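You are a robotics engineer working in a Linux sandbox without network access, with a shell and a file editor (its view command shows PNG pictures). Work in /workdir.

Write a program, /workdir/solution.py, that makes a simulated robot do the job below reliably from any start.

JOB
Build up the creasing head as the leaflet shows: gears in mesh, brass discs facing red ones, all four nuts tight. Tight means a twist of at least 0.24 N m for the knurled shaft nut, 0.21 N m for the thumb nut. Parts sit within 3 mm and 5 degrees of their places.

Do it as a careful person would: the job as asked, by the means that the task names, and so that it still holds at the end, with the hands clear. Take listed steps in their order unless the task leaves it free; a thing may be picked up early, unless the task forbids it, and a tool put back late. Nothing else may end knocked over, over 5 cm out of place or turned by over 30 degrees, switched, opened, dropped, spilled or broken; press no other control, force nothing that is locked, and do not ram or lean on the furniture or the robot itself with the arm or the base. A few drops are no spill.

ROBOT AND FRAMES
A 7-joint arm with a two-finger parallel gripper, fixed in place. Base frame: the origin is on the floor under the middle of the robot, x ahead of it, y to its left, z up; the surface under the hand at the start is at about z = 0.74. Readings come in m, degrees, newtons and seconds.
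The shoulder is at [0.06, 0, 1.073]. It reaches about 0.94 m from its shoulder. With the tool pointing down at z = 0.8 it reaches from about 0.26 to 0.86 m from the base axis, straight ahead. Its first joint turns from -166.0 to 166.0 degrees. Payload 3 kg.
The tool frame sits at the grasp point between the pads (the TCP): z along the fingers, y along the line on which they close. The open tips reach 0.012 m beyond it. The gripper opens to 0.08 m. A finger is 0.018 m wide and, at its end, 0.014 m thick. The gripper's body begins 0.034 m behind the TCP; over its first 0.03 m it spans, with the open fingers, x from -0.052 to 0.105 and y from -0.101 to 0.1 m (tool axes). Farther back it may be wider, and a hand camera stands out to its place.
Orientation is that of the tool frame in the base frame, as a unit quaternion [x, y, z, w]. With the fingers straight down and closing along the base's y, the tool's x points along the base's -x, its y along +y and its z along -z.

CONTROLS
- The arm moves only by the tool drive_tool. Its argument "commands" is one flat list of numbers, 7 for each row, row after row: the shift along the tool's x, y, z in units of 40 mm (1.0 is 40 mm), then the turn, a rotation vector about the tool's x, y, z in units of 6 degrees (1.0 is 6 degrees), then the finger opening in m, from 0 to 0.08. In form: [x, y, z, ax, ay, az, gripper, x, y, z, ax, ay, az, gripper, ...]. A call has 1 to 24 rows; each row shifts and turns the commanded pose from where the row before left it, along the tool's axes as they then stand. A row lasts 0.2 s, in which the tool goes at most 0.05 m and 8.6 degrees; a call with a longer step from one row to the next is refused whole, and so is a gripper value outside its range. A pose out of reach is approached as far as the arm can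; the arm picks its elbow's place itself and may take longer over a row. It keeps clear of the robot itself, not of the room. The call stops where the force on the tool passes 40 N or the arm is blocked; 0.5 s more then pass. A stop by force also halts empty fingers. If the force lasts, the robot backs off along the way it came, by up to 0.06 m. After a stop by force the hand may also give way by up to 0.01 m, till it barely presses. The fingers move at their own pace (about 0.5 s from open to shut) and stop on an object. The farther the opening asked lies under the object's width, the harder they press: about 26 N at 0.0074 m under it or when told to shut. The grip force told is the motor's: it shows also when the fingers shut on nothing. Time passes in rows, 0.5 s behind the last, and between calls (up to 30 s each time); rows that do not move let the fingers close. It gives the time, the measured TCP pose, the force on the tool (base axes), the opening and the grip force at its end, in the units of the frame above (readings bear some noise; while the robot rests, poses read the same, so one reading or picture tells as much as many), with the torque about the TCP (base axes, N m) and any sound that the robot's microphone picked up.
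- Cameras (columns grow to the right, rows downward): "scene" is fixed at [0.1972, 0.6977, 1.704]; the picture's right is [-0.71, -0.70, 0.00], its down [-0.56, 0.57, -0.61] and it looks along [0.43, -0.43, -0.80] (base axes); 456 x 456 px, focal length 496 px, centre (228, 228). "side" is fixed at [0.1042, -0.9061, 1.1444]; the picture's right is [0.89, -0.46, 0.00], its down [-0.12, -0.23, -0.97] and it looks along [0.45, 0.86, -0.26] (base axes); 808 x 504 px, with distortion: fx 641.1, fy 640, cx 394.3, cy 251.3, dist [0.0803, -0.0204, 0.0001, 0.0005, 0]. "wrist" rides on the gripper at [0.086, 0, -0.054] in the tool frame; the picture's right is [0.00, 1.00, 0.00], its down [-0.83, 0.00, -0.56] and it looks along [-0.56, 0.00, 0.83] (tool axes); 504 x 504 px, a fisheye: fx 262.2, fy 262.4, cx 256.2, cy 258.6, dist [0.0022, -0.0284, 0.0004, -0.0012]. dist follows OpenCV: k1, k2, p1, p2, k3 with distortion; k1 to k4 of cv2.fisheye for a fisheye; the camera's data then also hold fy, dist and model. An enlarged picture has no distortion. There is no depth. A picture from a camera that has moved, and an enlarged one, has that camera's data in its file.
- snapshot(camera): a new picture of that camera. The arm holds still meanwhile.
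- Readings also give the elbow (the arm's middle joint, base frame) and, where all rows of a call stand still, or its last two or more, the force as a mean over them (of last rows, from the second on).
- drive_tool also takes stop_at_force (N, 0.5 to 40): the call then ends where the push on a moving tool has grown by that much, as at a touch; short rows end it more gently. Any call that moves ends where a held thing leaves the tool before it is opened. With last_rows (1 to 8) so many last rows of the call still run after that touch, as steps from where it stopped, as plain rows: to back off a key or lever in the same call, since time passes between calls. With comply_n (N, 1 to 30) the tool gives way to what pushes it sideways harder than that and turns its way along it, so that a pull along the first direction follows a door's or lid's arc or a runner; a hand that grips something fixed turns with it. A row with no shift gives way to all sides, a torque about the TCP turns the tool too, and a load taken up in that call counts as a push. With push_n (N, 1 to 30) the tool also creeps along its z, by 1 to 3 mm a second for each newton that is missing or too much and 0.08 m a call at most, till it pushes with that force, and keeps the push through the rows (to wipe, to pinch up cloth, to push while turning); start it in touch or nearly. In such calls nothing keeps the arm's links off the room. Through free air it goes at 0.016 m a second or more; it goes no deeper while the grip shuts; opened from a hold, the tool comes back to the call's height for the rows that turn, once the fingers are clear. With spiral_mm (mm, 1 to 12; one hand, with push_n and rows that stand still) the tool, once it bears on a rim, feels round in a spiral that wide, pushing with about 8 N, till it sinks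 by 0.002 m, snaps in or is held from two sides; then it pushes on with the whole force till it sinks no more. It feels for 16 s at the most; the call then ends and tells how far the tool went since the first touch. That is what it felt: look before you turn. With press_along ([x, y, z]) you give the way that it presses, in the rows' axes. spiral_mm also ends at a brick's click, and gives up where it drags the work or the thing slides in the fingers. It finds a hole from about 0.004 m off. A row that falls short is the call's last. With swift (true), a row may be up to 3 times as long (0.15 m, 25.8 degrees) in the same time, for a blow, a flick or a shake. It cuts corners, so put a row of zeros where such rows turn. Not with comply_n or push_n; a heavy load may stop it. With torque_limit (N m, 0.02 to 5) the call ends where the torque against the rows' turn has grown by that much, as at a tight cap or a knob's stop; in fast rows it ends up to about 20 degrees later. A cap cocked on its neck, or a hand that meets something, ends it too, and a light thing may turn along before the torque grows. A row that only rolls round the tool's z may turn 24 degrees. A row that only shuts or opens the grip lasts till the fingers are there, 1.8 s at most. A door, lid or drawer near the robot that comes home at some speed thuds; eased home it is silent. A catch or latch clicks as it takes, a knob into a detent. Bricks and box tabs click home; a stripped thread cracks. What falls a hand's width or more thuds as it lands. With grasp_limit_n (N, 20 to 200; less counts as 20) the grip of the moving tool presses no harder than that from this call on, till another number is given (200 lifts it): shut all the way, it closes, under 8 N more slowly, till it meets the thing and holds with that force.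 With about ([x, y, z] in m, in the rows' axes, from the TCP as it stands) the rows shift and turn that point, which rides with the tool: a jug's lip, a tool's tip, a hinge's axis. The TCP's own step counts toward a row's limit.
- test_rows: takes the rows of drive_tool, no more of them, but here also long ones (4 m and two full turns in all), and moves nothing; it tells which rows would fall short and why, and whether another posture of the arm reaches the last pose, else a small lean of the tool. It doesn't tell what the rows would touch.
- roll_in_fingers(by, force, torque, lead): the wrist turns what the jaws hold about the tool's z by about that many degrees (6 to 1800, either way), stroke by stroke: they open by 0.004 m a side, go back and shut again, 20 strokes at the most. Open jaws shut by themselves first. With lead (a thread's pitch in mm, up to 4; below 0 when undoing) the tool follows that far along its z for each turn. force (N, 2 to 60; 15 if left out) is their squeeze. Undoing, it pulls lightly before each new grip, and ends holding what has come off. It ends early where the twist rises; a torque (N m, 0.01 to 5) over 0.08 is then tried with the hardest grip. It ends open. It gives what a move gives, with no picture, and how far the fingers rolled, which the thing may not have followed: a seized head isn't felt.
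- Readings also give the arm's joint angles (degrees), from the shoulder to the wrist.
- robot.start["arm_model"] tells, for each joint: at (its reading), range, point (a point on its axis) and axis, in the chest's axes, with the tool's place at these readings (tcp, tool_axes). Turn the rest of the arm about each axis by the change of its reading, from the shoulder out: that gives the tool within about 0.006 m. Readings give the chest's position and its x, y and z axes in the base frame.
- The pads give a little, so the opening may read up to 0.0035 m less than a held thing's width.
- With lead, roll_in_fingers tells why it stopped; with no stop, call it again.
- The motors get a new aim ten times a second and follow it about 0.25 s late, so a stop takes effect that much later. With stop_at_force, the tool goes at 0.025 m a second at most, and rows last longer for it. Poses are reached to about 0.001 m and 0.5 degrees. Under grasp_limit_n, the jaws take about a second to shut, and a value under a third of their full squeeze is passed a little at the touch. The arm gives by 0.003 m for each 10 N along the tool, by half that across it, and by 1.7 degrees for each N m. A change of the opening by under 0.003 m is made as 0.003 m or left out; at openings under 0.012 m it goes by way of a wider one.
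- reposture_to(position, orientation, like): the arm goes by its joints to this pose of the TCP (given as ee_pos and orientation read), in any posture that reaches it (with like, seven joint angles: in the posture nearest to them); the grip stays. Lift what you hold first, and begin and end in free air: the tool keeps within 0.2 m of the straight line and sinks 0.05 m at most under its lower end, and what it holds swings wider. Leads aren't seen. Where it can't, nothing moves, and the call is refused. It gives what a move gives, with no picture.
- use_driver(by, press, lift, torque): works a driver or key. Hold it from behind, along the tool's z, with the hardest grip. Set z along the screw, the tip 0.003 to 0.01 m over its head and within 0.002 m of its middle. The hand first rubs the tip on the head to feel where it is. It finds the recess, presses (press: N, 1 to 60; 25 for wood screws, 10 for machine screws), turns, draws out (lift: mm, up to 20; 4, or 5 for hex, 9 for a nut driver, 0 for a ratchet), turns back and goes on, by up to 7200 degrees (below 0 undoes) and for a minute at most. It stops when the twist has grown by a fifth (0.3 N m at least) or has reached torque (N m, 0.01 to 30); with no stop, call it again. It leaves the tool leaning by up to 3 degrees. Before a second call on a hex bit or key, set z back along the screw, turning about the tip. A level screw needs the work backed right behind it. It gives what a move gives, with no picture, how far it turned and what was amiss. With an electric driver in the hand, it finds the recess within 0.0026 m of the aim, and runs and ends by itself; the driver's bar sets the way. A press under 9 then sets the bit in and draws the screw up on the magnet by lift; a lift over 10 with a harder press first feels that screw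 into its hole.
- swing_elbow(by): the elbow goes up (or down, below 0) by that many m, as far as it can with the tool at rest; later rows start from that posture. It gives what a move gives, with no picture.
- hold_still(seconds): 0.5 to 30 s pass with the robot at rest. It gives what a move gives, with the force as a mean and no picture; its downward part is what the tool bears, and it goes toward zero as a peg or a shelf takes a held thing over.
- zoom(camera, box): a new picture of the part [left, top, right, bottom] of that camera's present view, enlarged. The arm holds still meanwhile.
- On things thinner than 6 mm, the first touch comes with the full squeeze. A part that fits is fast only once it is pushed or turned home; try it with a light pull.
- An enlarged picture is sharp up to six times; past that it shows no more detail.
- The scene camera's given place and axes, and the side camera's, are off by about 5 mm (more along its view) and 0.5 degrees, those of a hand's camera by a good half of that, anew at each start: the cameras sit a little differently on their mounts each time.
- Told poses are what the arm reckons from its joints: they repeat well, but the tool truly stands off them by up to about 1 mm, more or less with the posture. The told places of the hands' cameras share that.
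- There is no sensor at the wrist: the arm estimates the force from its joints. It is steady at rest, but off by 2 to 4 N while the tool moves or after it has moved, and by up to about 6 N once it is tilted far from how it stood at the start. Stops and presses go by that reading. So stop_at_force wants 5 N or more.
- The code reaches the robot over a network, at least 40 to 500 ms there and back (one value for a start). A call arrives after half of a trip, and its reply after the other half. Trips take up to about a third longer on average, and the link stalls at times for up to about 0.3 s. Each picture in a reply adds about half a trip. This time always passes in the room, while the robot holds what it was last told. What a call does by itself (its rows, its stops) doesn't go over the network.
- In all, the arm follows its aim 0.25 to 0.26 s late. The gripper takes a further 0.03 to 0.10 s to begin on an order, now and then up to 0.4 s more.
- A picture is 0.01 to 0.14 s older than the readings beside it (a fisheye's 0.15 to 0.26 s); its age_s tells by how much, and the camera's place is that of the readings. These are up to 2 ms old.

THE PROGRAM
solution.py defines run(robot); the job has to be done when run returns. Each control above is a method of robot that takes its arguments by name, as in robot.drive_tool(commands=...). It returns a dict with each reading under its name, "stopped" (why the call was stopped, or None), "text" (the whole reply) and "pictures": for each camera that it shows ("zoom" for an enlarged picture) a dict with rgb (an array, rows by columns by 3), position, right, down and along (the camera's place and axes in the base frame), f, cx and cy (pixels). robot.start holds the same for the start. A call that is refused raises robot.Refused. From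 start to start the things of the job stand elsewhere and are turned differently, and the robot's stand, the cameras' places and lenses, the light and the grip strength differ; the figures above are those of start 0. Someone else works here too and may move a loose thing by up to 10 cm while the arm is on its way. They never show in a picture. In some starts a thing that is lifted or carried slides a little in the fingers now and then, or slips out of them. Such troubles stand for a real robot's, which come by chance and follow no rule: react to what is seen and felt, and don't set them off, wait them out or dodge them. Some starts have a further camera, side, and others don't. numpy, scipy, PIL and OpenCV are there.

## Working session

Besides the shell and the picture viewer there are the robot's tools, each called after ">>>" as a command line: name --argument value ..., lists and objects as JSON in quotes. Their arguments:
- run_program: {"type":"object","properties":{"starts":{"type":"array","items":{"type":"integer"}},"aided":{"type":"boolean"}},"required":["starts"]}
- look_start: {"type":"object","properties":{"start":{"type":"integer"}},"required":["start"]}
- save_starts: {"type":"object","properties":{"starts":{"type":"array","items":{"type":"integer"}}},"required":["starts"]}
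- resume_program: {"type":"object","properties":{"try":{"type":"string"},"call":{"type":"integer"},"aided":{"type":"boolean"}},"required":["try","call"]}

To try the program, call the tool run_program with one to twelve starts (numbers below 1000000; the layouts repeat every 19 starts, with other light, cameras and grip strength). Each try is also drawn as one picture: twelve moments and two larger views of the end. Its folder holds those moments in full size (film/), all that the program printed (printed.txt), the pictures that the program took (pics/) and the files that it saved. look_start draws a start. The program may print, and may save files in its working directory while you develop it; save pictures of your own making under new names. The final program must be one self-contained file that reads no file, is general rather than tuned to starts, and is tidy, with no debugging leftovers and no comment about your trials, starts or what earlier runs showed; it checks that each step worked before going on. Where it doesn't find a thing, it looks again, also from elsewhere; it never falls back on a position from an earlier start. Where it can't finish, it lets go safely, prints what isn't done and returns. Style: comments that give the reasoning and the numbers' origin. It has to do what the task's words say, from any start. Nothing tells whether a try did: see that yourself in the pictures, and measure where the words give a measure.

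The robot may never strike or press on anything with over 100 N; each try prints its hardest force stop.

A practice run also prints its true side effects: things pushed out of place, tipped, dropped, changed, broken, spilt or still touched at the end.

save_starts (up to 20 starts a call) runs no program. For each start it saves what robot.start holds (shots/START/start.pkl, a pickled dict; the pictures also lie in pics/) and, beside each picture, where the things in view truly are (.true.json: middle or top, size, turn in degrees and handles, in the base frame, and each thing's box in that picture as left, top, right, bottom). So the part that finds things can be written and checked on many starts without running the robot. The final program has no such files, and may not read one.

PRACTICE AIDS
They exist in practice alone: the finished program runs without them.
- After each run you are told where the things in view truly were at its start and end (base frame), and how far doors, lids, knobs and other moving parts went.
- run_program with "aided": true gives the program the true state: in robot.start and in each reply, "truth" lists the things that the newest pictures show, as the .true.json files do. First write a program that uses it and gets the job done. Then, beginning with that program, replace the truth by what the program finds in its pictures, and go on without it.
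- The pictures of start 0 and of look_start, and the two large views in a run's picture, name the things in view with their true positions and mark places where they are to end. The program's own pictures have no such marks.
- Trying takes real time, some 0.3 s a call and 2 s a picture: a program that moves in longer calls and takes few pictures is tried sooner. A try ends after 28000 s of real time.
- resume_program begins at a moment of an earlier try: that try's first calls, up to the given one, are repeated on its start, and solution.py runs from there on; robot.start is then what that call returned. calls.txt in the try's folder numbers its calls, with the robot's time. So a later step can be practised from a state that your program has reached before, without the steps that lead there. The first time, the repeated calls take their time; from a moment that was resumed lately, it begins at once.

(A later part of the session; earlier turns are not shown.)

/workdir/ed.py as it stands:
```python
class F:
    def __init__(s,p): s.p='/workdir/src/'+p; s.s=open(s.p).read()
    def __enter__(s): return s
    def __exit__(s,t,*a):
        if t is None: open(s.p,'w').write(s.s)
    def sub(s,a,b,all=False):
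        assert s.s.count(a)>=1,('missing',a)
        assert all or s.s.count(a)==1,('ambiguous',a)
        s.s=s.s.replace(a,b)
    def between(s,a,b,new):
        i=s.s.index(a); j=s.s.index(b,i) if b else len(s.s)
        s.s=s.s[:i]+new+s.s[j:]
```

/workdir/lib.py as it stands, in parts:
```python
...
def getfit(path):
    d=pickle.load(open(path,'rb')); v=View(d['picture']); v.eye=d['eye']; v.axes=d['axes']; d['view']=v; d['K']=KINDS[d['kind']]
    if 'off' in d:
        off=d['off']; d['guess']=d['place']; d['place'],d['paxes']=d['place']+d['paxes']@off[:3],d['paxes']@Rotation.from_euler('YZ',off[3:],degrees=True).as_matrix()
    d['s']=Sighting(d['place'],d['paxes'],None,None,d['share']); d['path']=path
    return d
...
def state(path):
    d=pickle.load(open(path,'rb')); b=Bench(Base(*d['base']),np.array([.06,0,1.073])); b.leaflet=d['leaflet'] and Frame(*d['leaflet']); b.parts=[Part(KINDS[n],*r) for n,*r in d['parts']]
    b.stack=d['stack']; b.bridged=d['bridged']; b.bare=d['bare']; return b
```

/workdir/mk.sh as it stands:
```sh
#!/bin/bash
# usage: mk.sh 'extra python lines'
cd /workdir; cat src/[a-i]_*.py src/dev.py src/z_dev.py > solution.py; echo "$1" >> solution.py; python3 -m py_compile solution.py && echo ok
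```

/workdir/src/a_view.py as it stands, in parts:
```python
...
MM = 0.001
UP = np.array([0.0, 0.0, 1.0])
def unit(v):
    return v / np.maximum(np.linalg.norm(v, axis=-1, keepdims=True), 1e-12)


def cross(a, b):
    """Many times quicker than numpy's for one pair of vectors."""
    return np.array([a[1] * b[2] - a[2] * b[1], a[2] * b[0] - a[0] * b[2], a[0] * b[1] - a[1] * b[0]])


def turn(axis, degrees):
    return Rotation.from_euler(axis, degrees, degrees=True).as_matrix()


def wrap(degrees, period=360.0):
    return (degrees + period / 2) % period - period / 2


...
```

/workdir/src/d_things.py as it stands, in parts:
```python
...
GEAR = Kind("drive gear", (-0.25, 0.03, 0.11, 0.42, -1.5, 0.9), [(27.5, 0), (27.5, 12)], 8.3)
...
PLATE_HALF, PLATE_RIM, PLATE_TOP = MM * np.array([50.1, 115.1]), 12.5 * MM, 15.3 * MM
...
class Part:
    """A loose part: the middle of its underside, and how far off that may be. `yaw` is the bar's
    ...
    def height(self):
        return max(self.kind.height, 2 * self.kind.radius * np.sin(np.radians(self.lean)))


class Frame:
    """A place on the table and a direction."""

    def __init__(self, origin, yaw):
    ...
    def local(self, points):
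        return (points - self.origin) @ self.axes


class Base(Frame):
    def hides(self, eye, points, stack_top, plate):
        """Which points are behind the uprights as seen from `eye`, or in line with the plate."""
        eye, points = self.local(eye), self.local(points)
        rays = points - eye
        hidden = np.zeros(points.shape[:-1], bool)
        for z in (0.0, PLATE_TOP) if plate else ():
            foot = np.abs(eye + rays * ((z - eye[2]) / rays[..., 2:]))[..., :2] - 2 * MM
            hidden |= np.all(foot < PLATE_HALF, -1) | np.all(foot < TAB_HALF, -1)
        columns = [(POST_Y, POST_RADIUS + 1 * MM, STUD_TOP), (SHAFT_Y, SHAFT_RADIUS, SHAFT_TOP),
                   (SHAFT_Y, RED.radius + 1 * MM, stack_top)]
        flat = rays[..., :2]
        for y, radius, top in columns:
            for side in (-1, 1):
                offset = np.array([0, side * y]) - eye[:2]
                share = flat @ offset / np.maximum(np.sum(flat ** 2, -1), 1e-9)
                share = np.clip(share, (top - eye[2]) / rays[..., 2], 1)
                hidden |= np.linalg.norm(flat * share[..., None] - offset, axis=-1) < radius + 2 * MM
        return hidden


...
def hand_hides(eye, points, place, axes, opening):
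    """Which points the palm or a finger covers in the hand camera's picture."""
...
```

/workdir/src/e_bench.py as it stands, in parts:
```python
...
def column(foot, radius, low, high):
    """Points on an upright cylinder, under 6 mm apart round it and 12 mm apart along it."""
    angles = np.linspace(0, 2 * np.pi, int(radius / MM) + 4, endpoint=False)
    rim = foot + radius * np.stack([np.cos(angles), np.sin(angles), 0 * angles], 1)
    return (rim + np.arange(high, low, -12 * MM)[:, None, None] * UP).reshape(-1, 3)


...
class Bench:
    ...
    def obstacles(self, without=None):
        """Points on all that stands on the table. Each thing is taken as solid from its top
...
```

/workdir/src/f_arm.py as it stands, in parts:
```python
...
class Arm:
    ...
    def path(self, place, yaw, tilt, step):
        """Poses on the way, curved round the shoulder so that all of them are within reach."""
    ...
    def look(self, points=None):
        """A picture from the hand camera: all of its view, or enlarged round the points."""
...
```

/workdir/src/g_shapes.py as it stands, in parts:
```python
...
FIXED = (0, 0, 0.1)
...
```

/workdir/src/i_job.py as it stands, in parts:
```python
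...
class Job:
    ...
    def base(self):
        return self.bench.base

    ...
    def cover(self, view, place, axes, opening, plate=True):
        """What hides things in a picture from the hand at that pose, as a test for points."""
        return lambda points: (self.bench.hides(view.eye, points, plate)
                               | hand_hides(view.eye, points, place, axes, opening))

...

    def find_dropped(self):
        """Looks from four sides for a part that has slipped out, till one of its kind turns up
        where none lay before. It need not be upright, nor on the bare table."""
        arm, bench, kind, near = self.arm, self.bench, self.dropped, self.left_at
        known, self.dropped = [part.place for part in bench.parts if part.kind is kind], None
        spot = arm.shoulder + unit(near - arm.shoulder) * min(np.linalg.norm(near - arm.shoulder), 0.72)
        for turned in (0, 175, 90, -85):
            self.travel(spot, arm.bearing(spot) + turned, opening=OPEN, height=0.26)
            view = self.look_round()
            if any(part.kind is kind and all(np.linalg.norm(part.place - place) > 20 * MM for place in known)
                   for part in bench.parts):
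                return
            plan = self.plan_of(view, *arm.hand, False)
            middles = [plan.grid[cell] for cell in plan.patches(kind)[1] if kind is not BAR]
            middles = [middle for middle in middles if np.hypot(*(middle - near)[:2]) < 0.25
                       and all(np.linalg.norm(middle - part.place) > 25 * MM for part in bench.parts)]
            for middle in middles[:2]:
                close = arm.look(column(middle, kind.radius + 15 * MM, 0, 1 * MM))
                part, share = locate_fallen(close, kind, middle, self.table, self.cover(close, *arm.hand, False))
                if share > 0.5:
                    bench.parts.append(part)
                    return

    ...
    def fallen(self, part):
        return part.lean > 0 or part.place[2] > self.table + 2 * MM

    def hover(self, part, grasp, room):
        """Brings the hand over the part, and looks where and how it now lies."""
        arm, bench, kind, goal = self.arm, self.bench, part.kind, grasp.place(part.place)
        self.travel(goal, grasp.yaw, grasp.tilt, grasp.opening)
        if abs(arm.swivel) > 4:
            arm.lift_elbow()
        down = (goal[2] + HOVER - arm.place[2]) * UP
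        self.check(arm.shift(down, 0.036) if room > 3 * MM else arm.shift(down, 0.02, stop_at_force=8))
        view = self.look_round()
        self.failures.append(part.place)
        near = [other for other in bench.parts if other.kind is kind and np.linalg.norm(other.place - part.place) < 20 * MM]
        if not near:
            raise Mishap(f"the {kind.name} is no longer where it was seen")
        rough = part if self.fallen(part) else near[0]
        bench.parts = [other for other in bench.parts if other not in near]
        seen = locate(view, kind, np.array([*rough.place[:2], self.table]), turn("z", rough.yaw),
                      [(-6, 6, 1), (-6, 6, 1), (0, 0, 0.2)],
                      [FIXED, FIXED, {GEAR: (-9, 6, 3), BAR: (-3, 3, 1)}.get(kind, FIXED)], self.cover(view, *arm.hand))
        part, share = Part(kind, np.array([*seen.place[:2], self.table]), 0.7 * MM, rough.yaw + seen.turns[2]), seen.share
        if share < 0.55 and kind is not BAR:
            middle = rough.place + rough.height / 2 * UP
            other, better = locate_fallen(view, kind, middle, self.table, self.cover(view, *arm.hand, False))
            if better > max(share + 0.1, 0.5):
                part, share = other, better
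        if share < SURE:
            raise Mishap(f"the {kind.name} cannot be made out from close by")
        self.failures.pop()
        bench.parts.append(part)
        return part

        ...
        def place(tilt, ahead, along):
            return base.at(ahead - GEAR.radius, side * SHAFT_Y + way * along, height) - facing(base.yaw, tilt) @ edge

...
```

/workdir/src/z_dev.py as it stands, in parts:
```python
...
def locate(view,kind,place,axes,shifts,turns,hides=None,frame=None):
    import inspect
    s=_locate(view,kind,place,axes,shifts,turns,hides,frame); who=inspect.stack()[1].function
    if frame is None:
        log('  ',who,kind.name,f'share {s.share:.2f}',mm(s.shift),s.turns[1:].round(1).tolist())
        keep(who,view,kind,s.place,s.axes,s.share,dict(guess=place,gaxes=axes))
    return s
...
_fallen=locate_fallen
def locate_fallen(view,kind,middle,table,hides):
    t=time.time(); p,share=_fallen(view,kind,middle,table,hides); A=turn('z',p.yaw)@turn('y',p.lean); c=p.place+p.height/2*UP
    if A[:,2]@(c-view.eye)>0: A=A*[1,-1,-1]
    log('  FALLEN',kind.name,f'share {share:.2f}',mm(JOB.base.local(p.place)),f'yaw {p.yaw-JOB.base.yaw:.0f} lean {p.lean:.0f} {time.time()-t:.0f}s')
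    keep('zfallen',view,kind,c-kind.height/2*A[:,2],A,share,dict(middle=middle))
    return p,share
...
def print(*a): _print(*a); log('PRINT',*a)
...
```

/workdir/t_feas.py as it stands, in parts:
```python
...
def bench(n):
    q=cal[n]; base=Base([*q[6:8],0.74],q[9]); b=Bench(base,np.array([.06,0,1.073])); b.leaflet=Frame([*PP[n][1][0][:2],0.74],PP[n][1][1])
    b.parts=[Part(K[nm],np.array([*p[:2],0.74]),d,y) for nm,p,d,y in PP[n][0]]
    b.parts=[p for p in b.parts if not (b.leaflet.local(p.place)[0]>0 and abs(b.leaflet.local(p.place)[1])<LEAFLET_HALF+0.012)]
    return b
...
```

View /workdir/v/a.png

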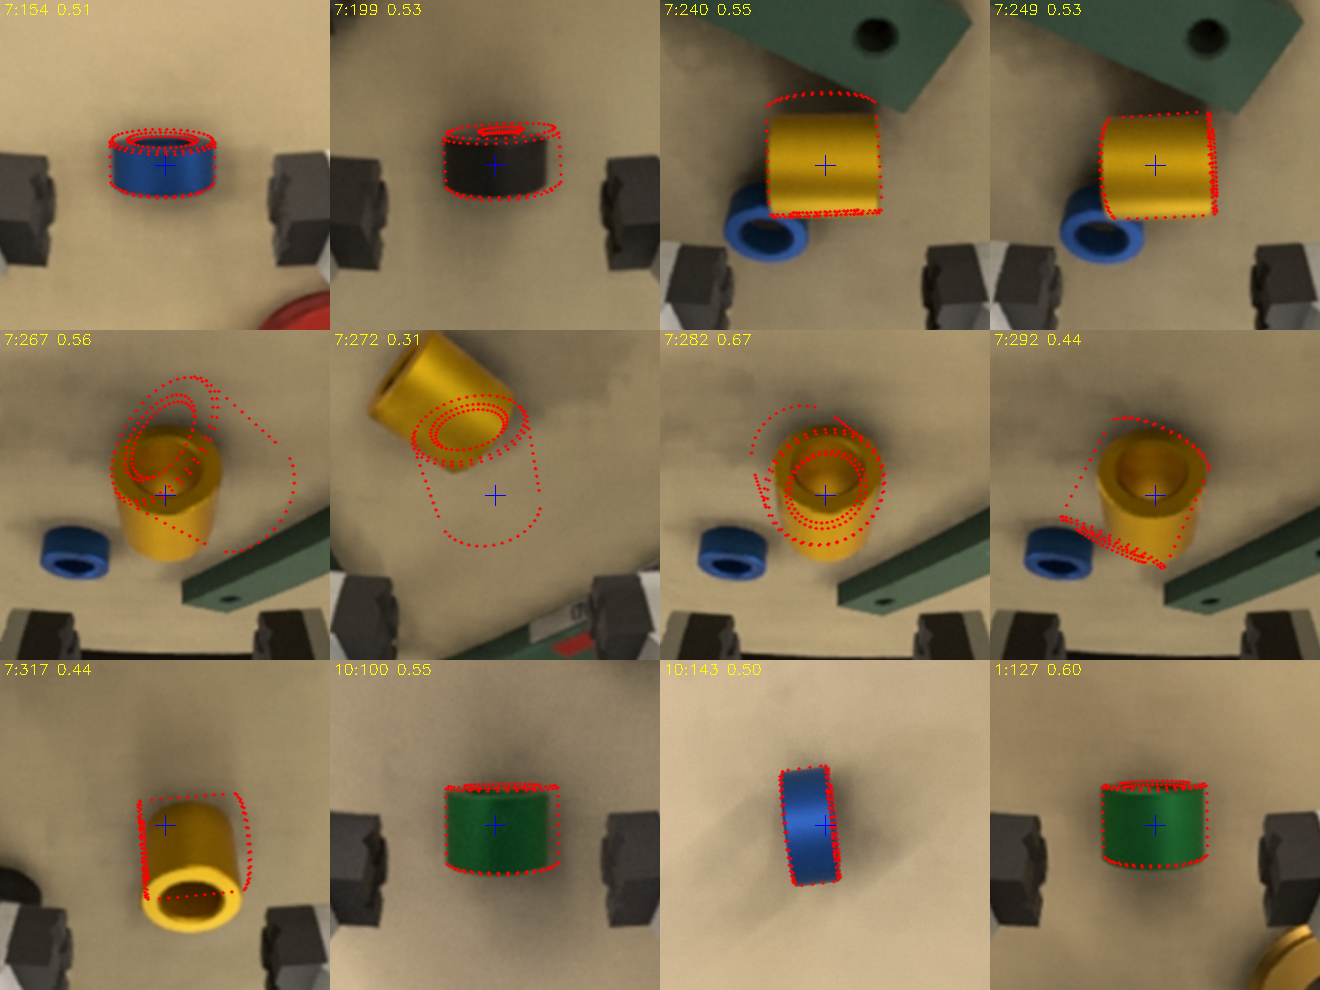

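```bash
cd /workdir && python3 - <<'EOF'
from ed import F
with F('d_things.py') as f:
    f.sub("share = np.clip(share, (top - eye[2]) / rays[..., 2], 1)","share = np.clip(share, np.maximum((top - eye[2]) / rays[..., 2], 0), 1)")
    f.sub('''        return max(self.kind.height, 2 * self.kind.radius * np.sin(np.radians(self.lean)))
''','''        return max(self.kind.height, 2 * self.kind.radius * np.sin(np.radians(self.lean)))

    @property
    def axis(self):
        return turn("z", self.yaw) @ turn("y", self.lean) @ UP
''')
with F('g_shapes.py') as f:
    s=f.s; i=s.index('def locate_fallen')
    f.s=s[:i]+'''def locate_fallen(view, kind, middle, table, hides, propped, axis):
    """Looks along the line of sight to `middle` for a ring that has been dropped. It is level or
    lies on its side; if it may be `propped` on something, it may also lean or lie higher. A spacer
    can look square from two sides, so a fit that keeps the `axis` seen before is preferred.
    Gives the part and the share of its outline that was found."""
    ray = unit(middle - view.eye)
    right = unit(cross(ray, view.axes[1]))
    frame, sightings = np.stack([right, cross(ray, right), ray], 1), []
    shifts = [(-7.5, 7.5, 1.25)] * 2 + [(0, 0, 4 if propped else 1)]
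    turns = [(-6, 6, 6)] * 2 + [(-9, 4.5, 4.5) if kind is GEAR else FIXED]
    for lean, yaws in ((0, [0]), (18, range(0, 360, 60)), (36, range(0, 360, 30)), (90, range(0, 180, 18))):
        rest = kind.height / 2 * np.cos(np.radians(lean)) + kind.radius * np.sin(np.radians(lean))
        for yaw, floor in product(yaws, (0, PLATE_TOP)):
            if propped or floor == 0 and lean in (0, 90):
                axes = turn("z", yaw) @ turn("y", lean)
                axes = axes * [1, -1, -1] if axes[:, 2] @ ray > 0 else axes
                foot = view.eye + ray * (table + floor + rest - view.eye[2]) / ray[2] - kind.height / 2 * axes[:, 2]
                sightings.append(locate(view, kind, foot, axes, shifts, turns, hides, frame))
    seen = max(sightings, key=lambda seen: seen.share + 0.15 * (abs(seen.axes[:, 2] @ axis) > 0.96)
               - 0.1 * (seen.place[2] + kind.height / 2 * seen.axes[2, 2] > table + kind.radius + 6 * MM))
    centre, axis = seen.place + kind.height / 2 * seen.axes[:, 2], seen.axes[:, 2] * np.sign(seen.axes[2, 2])
    lean = np.degrees(np.arccos(axis[2]))
    lean = 0.0 if lean < 8 else 90.0 if lean > 78 else lean
    part = Part(kind, centre, 1.5 * MM, np.degrees(np.arctan2(axis[1], axis[0])), lean)
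    foot = centre[2] - part.height / 2
    part.place[2] = foot if propped and foot > table + 4 * MM else table
    return part, seen.share
'''
with F('i_job.py') as f:
    f.sub('''    def find_dropped(self):''','''    def make_out(self, view, kind, middle, axis=np.zeros(3)):
        """How a ring lies that may have fallen. Only close to other things can it lean on them."""
        propped = np.hypot(*(self.bench.obstacles() - middle).T[:2]).min() < kind.radius + 12 * MM
        return locate_fallen(view, kind, middle, self.table, self.cover(view, *self.arm.hand, False), propped, axis)

    def find_dropped(self):''')
    f.sub('''                close = arm.look(column(middle, kind.radius + 15 * MM, 0, 1 * MM))
                part, share = locate_fallen(close, kind, middle, self.table, self.cover(close, *arm.hand, False))
                if share > 0.5:''','''                part, share = self.make_out(arm.look(column(middle, kind.radius + 15 * MM, 0, 1 * MM)), kind, middle)
                if share > 0.45:''')
    f.sub('''            middle = rough.place + rough.height / 2 * UP
            other, better = locate_fallen(view, kind, middle, self.table, self.cover(view, *arm.hand, False))
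            if better > max(share + 0.1, 0.5):''','''            other, better = self.make_out(view, kind, rough.place + rough.height / 2 * UP, rough.axis * self.fallen(rough))
            if better > max(share + 0.1, 0.45):''')
with F('z_dev.py') as f:
    f.sub("def locate_fallen(view,kind,middle,table,hides):","def locate_fallen(view,kind,middle,table,hides,propped,axis):")
    f.sub("_fallen(view,kind,middle,table,hides); A","_fallen(view,kind,middle,table,hides,propped,axis); A")
    f.sub("lean {p.lean:.0f} {time","lean {p.lean:.0f} prop {propped} {time")
EOF
cat > t_fal.py <<'EOF'
from lib import *
for p in sorted(glob.glob('runs/028_*/fits/*zfallen.pkl')):
    d=getfit(p); v=d['view']; st=state(os.path.dirname(p)+'/../state1.pkl')
    hides=lambda q: st.hides(v.eye,q,False)|hand_hides(v.eye,q,*d['tool'])
    out=[]
    for prop in (False,True):
        pt,sh=locate_fallen(v,d['K'],d['middle'],d['table'],hides,prop,np.zeros(3))
        out.append(f"{sh:.2f} {(st.base.local(pt.place)*1000).round(0)} y{wrap(pt.yaw-st.base.yaw,180):.0f} l{pt.lean:.0f}")
    print(p[10:-12].replace('/fits/',':'),d['K'].name.split()[-2],f"{d['share']:.2f}",'|',' | '.join(out),flush=True)
EOF
python3 t_fal.py
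```

```text
tart1:0073 yellow 0.82 | 0.82 [-147. -197.    0.] y83 l90 | 0.82 [-147. -197.    0.] y83 l90
tart1:0077 yellow 0.70 | 0.71 [-146. -197.    0.] y83 l90 | 0.70 [-146. -196.    0.] y81 l90
tart1:0123 green 0.77 | 0.77 [-139.  222.    0.] y45 l90 | 0.77 [-139.  222.    0.] y45 l90
tart1:0127 green 0.60 | 0.62 [-139.  221.    0.] y47 l90 | 0.60 [-140.  221.    0.] y46 l90
tart1:0140 green 0.80 | 0.80 [-233.  217.    0.] y45 l90 | 0.80 [-233.  217.    0.] y45 l90
tart1:0144 green 0.64 | 0.64 [-234.  216.    0.] y44 l90 | 0.64 [-234.  216.    0.] y44 l90
tart1:0200 blue 0.86 | 0.86 [-144. -173.    0.] y-44 l90 | 0.86 [-144. -173.    0.] y-44 l90
tart1:0204 blue 0.78 | 0.77 [-144. -174.    0.] y-45 l90 | 0.78 [-144. -174.    0.] y-45 l90
tart1:0247 thumb 0.76 | 0.76 [-144. -351.    0.] y81 l90 | 0.76 [-144. -351.    0.] y81 l90
tart1:0251 thumb 0.64 | 0.64 [-143. -351.    0.] y81 l90 | 0.64 [-143. -351.    0.] y81 l90
tart10:0043 yellow 0.81 | 0.81 [-150.  255.    0.] y89 l90 | 0.81 [-150.  255.    0.] y89 l90
tart10:0047 yellow 0.79 | 0.79 [-150.  255.    0.] y88 l90 | 0.79 [-150.  255.    0.] y88 l90
tart10:0094 green 0.76 | 0.76 [-204. -241.    0.] y76 l90 | 0.76 [-204. -241.    0.] y76 l90
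tart10:0100 green 0.55 | 0.52 [-203. -241.    0.] y80 l90 | 0.51 [-203. -241.    0.] y80 l90
tart10:0143 blue 0.50 | 0.53 [-205. -234.    0.] y60 l90 | 0.50 [-205. -233.    0.] y60 l90
tart10:0146 blue 0.57 | 0.57 [-205. -234.    0.] y60 l90 | 0.57 [-205. -235.    0.] y60 l90
tart10:0151 blue 0.64 | 0.64 [-205. -233.    0.] y61 l90 | 0.64 [-205. -234.    0.] y61 l90
tart10:0193 thumb 0.75 | 0.75 [-141. -337.    0.] y78 l90 | 0.75 [-141. -337.    0.] y78 l90
tart10:0196 thumb 0.69 | 0.69 [-141. -337.    0.] y78 l90 | 0.69 [-141. -337.    0.] y78 l90
tart7:0043 yellow 0.77 | 0.75 [-137.  217.    0.] y40 l90 | 0.77 [-137.  217.    0.] y40 l90
tart7:0047 yellow 0.82 | 0.83 [-136.  217.    0.] y39 l90 | 0.82 [-136.  217.    0.] y39 l90
tart7:0100 green 0.75 | 0.77 [-281. -247.    0.] y60 l90 | 0.75 [-281. -248.    0.] y60 l90
tart7:0105 green 0.78 | 0.78 [-281. -248.    0.] y60 l90 | 0.78 [-281. -248.    0.] y60 l90
tart7:0150 blue 0.79 | 0.78 [-159. -328.    0.] y1 l90 | 0.79 [-159. -328.    0.] y1 l90
tart7:0154 blue 0.51 | 0.50 [-160. -329.    0.] y-0 l90 | 0.51 [-160. -329.    0.] y-0 l90
tart7:0196 thumb 0.72 | 0.71 [-206.  354.    0.] y-90 l90 | 0.72 [-206.  354.    0.] y-90 l90
tart7:0199 thumb 0.53 | 0.48 [-206.  352.    0.] y90 l90 | 0.48 [-206.  352.    0.] y90 l90
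tart7:0236 yellow 0.63 | 0.63 [-240.    2.    0.] y0 l90 | 0.63 [-240.    2.    0.] y0 l90
tart7:0240 yellow 0.55 | 0.57 [-241.    1.    0.] y6 l90 | 0.54 [-241.    1.    0.] y6 l90
tart7:0245 yellow 0.76 | 0.73 [-239.    1.    0.] y-2 l90 | 0.76 [-239.    1.    0.] y-1 l90
tart7:0249 yellow 0.53 | 0.58 [-241.    0.    0.] y5 l90 | 0.53 [-241.    1.    0.] y7 l90
tart7:0263 yellow 0.65 | 0.64 [-160.    5.    0.] y7 l90 | 0.65 [-160.    5.    0.] y8 l90
tart7:0267 yellow 0.56 | 0.76 [-161.    5.    0.] y7 l90 | 0.76 [-161.    5.    0.] y7 l90
tart7:0272 yellow 0.31 | 0.38 [-136.  -10.    0.] y-46 l90 | 0.28 [-137.   -8.    0.] y-47 l90
tart7:0278 yellow 0.70 | 0.74 [-160.    5.    0.] y8 l90 | 0.70 [-160.    5.    0.] y8 l90
tart7:0282 yellow 0.67 | 0.78 [-161.    5.    0.] y6 l90 | 0.78 [-161.    5.    0.] y7 l90
tart7:0287 yellow 0.55 | 0.54 [-158.    4.    0.] y6 l90 | 0.55 [-158.    4.    0.] y8 l90
tart7:0292 yellow 0.44 | 0.66 [-160.    5.    0.] y7 l90 | 0.68 [-160.    5.    0.] y7 l90
tart7:0298 yellow 0.69 | 0.69 [-160.    5.    0.] y7 l90 | 0.69 [-160.    5.    0.] y7 l90
tart7:0302 yellow 0.82 | 0.77 [-161.    5.    0.] y7 l90 | 0.77 [-161.    5.    0.] y7 l90
tart7:0317 yellow 0.44 | 0.47 [-242.  116.    0.] y-0 l90 | 0.44 [-242.  118.    0.] y1 l90
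```

```bash
cd /workdir && python3 - <<'EOF'
from ed import F
with F('i_job.py') as f:
    f.sub('''        seen = locate(view, kind, np.array([*rough.place[:2], self.table]), turn("z", rough.yaw),
                      [(-6, 6, 1), (-6, 6, 1), (0, 0, 0.2)],''','''        reach = np.clip(round(2 * rough.doubt / MM), 6, 16)
        seen = locate(view, kind, np.array([*rough.place[:2], self.table]), turn("z", rough.yaw),
                      [(-reach, reach, 1), (-reach, reach, 1), (0, 0, 0.2)],''')
EOF
./mk.sh 'LAST=0
def HOOK(job): trial(job,[(drop_at,BLUE,-0.032,0.06,0.2),(drop_at,RED,-0.05,-0.06,0.2),(drop_at,YELLOW,0.035,0.06,0.2),(drop_at,SHAFT_NUT,-0.02,-0.058,0.2),(drop_at,GEAR,-0.04,0.02,0.2)])'
```

```text
ok
```

>>> run_program --starts '[3,4,11]'

```text
start 3: the program ran to its end; ended at 630 s after 251 calls; force stops 0; side effects: none; picture: runs/029_start3/film.png
truly, at the start (base frame, m): drive gear middle [0.538, 0.327, 0.746], turned -125.0 degrees; short blue spacer middle [0.867, -0.227, 0.746], turned 5.0 degrees; brass creasing disc middle [0.711, 0.327, 0.747], turned -129.0 degrees; long yellow spacer middle [0.594, -0.087, 0.754], turned 65.0 degrees; brass creasing disc middle [0.552, 0.226, 0.747], turned -8.0 degrees; medium green spacer middle [0.623, -0.303, 0.75], turned -132.0 degrees; brass creasing disc middle [0.502, 0.547, 0.747], turned 66.0 degrees; drive gear middle [0.545, 0.462, 0.746], turned 26.0 degrees; short blue spacer middle [0.551, 0.136, 0.746], turned 34.0 degrees; red grooved disc middle [0.56, 0.057, 0.747], turned -174.0 degrees; long yellow spacer middle [0.746, 0.072, 0.754], turned -163.0 degrees; red grooved disc middle [0.839, 0.078, 0.747], turned -73.0 degrees; medium green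 spacer middle [0.646, 0.596, 0.75], turned -78.0 degrees; red grooved disc middle [0.416, -0.116, 0.747], turned -6.0 degrees; bridge bar middle [0.451, 0.037, 0.746], turned 79.0 degrees; knurled shaft nut middle [0.657, -0.17, 0.747], turned 110.0 degrees
truly, at the end (base frame, m): drive gear middle [0.612, 0.161, 0.762], turned -147.0 degrees; short blue spacer middle [0.47, 0.2, 0.746], turned -45.0 degrees; brass creasing disc middle [0.711, 0.327, 0.747], turned -129.0 degrees; long yellow spacer middle [0.515, -0.011, 0.754], turned 168.0 degrees; brass creasing disc middle [0.552, 0.226, 0.747], turned -8.0 degrees; medium green spacer middle [0.623, -0.303, 0.75], turned -132.0 degrees; brass creasing disc middle [0.502, 0.547, 0.747], turned 66.0 degrees; drive gear middle [0.515, 0.349, 0.746], turned 26.0 degrees; short blue spacer middle [0.613, 0.229, 0.762], turned 81.0 degrees; red grooved disc middle [0.456, 0.275, 0.747], turned -105.0 degrees; long yellow spacer middle [0.746, 0.072, 0.754], turned -163.0 degrees; red grooved disc middle [0.839, 0.078, 0.747], turned -73.0 degrees; medium green spacer middle [0.646, 0.596, 0.75], turned -78.0 degrees; red grooved disc middle [0.416, -0.116, 0.747], turned -6.0 degrees; bridge bar middle [0.451, 0.037, 0.746], turned 79.0 degrees; knurled shaft nut middle [0.366, 0.246, 0.747], turned -176.0 degrees
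Trying again: the hand finds no way to the short blue spacer.
Trying again: the red disc slipped out of the fingers.
Trying again: the drive gear cannot be made out from close by.
done 1 sim 630s real 721s

start 4: the program ran to its end; ended at 792 s after 361 calls; force stops 0; side effects: none; picture: runs/029_start4/film.png
truly, at the start (base frame, m): drive gear middle [0.521, 0.318, 0.746], turned -94.0 degrees; short blue spacer middle [0.54, -0.305, 0.746], turned -95.0 degrees; brass creasing disc middle [0.64, 0.444, 0.747], turned 157.0 degrees; long yellow spacer middle [0.593, 0.055, 0.754], turned -169.0 degrees; brass creasing disc middle [0.722, 0.289, 0.747], turned 168.0 degrees; medium green spacer middle [0.387, -0.347, 0.75], turned 96.0 degrees; brass creasing disc middle [0.61, 0.322, 0.747], turned -121.0 degrees; drive gear middle [0.379, 0.326, 0.746], turned -79.0 degrees; short blue spacer middle [0.777, -0.069, 0.746], turned 10.0 degrees; red grooved disc middle [0.821, -0.247, 0.747], turned 96.0 degrees; long yellow spacer middle [0.751, 0.367, 0.754], turned 4.0 degrees; red grooved disc middle [0.398, -0.217, 0.747], turned 56.0 degrees; medium green spacer middle [0.712, 0.476, 0.75], turned -109.0 degrees; red grooved disc middle [0.687, -0.305, 0.747], turned -81.0 degrees; bridge bar middle [0.521, 0.064, 0.746], turned 97.0 degrees; knurled shaft nut middle [0.728, -0.003, 0.747], turned 171.0 degrees
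truly, at the end (base frame, m): drive gear middle [0.521, 0.319, 0.746], turned -94.0 degrees; short blue spacer middle [0.497, 0.267, 0.746], turned 61.0 degrees; brass creasing disc middle [0.64, 0.444, 0.747], turned 157.0 degrees; long yellow spacer middle [0.426, 0.159, 0.754], turned -77.0 degrees; brass creasing disc middle [0.722, 0.289, 0.747], turned 168.0 degrees; medium green spacer middle [0.387, -0.347, 0.75], turned 96.0 degrees; brass creasing disc middle [0.61, 0.322, 0.747], turned -121.0 degrees; drive gear middle [0.515, -0.215, 0.746], turned -15.0 degrees; short blue spacer middle [0.44, 0.086, 0.746], turned 10.0 degrees; red grooved disc middle [0.821, -0.247, 0.747], turned 96.0 degrees; long yellow spacer middle [0.751, 0.367, 0.754], turned 4.0 degrees; red grooved disc middle [0.455, -0.065, 0.747], turned 45.0 degrees; medium green spacer middle [0.712, 0.476, 0.75], turned -109.0 degrees; red grooved disc middle [0.687, -0.305, 0.747], turned -81.0 degrees; bridge bar middle [0.518, 0.064, 0.746], turned 95.0 degrees; knurled shaft nut middle [0.517, -0.125, 0.747], turned -106.0 degrees
Trying again: there is no room for the hand at the short blue spacer.
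Trying again: the red disc slipped out of the fingers.
Trying again: the red disc slipped out of the fingers.
Trying again: the shaft nut cannot be made out from close by.
Trying again: the shaft nut slipped out of the fingers.
done 1 sim 792s real 967s

start 11: the program ran to its end; ended at 588 s after 275 calls; force stops 2, the hardest at 40 N; side effects: none; picture: runs/029_start11/film.png
truly, at the start (base frame, m): drive gear middle [0.539, 0.107, 0.746], turned 174.0 degrees; short blue spacer middle [0.766, -0.5, 0.746], turned -10.0 degrees; brass creasing disc middle [0.777, 0.399, 0.747], turned 28.0 degrees; long yellow spacer middle [0.652, -0.205, 0.754], turned 126.0 degrees; brass creasing disc middle [0.755, 0.268, 0.747], turned -87.0 degrees; medium green spacer middle [0.577, -0.354, 0.75], turned 87.0 degrees; brass creasing disc middle [0.621, 0.381, 0.747], turned -152.0 degrees; drive gear middle [0.423, -0.019, 0.746], turned -121.0 degrees; short blue spacer middle [0.69, -0.456, 0.746], turned -31.0 degrees; red grooved disc middle [0.783, -0.015, 0.747], turned -127.0 degrees; long yellow spacer middle [0.584, -0.001, 0.754], turned 151.0 degrees; red grooved disc middle [0.767, -0.121, 0.747], turned -18.0 degrees; medium green spacer middle [0.785, 0.122, 0.75], turned 145.0 degrees; red grooved disc middle [0.421, -0.392, 0.747], turned 165.0 degrees; bridge bar middle [0.517, -0.156, 0.746], turned 94.0 degrees; knurled shaft nut middle [0.444, -0.223, 0.747], turned 147.0 degrees
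truly, at the end (base frame, m): drive gear middle [0.411, 0.163, 0.746], turned -160.0 degrees; short blue spacer middle [0.766, -0.5, 0.746], turned -10.0 degrees; brass creasing disc middle [0.777, 0.399, 0.747], turned 28.0 degrees; long yellow spacer middle [0.652, -0.205, 0.754], turned 126.0 degrees; brass creasing disc middle [0.755, 0.268, 0.747], turned -87.0 degrees; medium green spacer middle [0.577, -0.354, 0.75], turned 87.0 degrees; brass creasing disc middle [0.621, 0.381, 0.747], turned -152.0 degrees; drive gear middle [0.423, -0.019, 0.746], turned -121.0 degrees; short blue spacer middle [0.44, -0.103, 0.746], turned -62.0 degrees; red grooved disc middle [0.783, -0.015, 0.747], turned -127.0 degrees; long yellow spacer middle [0.396, -0.166, 0.754], turned -135.0 degrees; red grooved disc middle [0.767, -0.121, 0.747], turned -18.0 degrees; medium green spacer middle [0.785, 0.122, 0.75], turned 145.0 degrees; red grooved disc middle [0.44, 0.074, 0.747], turned 86.0 degrees; bridge bar middle [0.517, -0.156, 0.746], turned 93.0 degrees; knurled shaft nut middle [0.516, 0.016, 0.747], turned -172.0 degrees
Trying again: the shaft nut slipped out of the fingers.
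Trying again: the shaft nut is no longer where it was seen.
Trying again: the shaft nut slipped out of the fingers.
Trying again: the drive gear slipped out of the fingers.
Trying again: the drive gear slipped out of the fingers.
done 1 sim 587s real 683s
```

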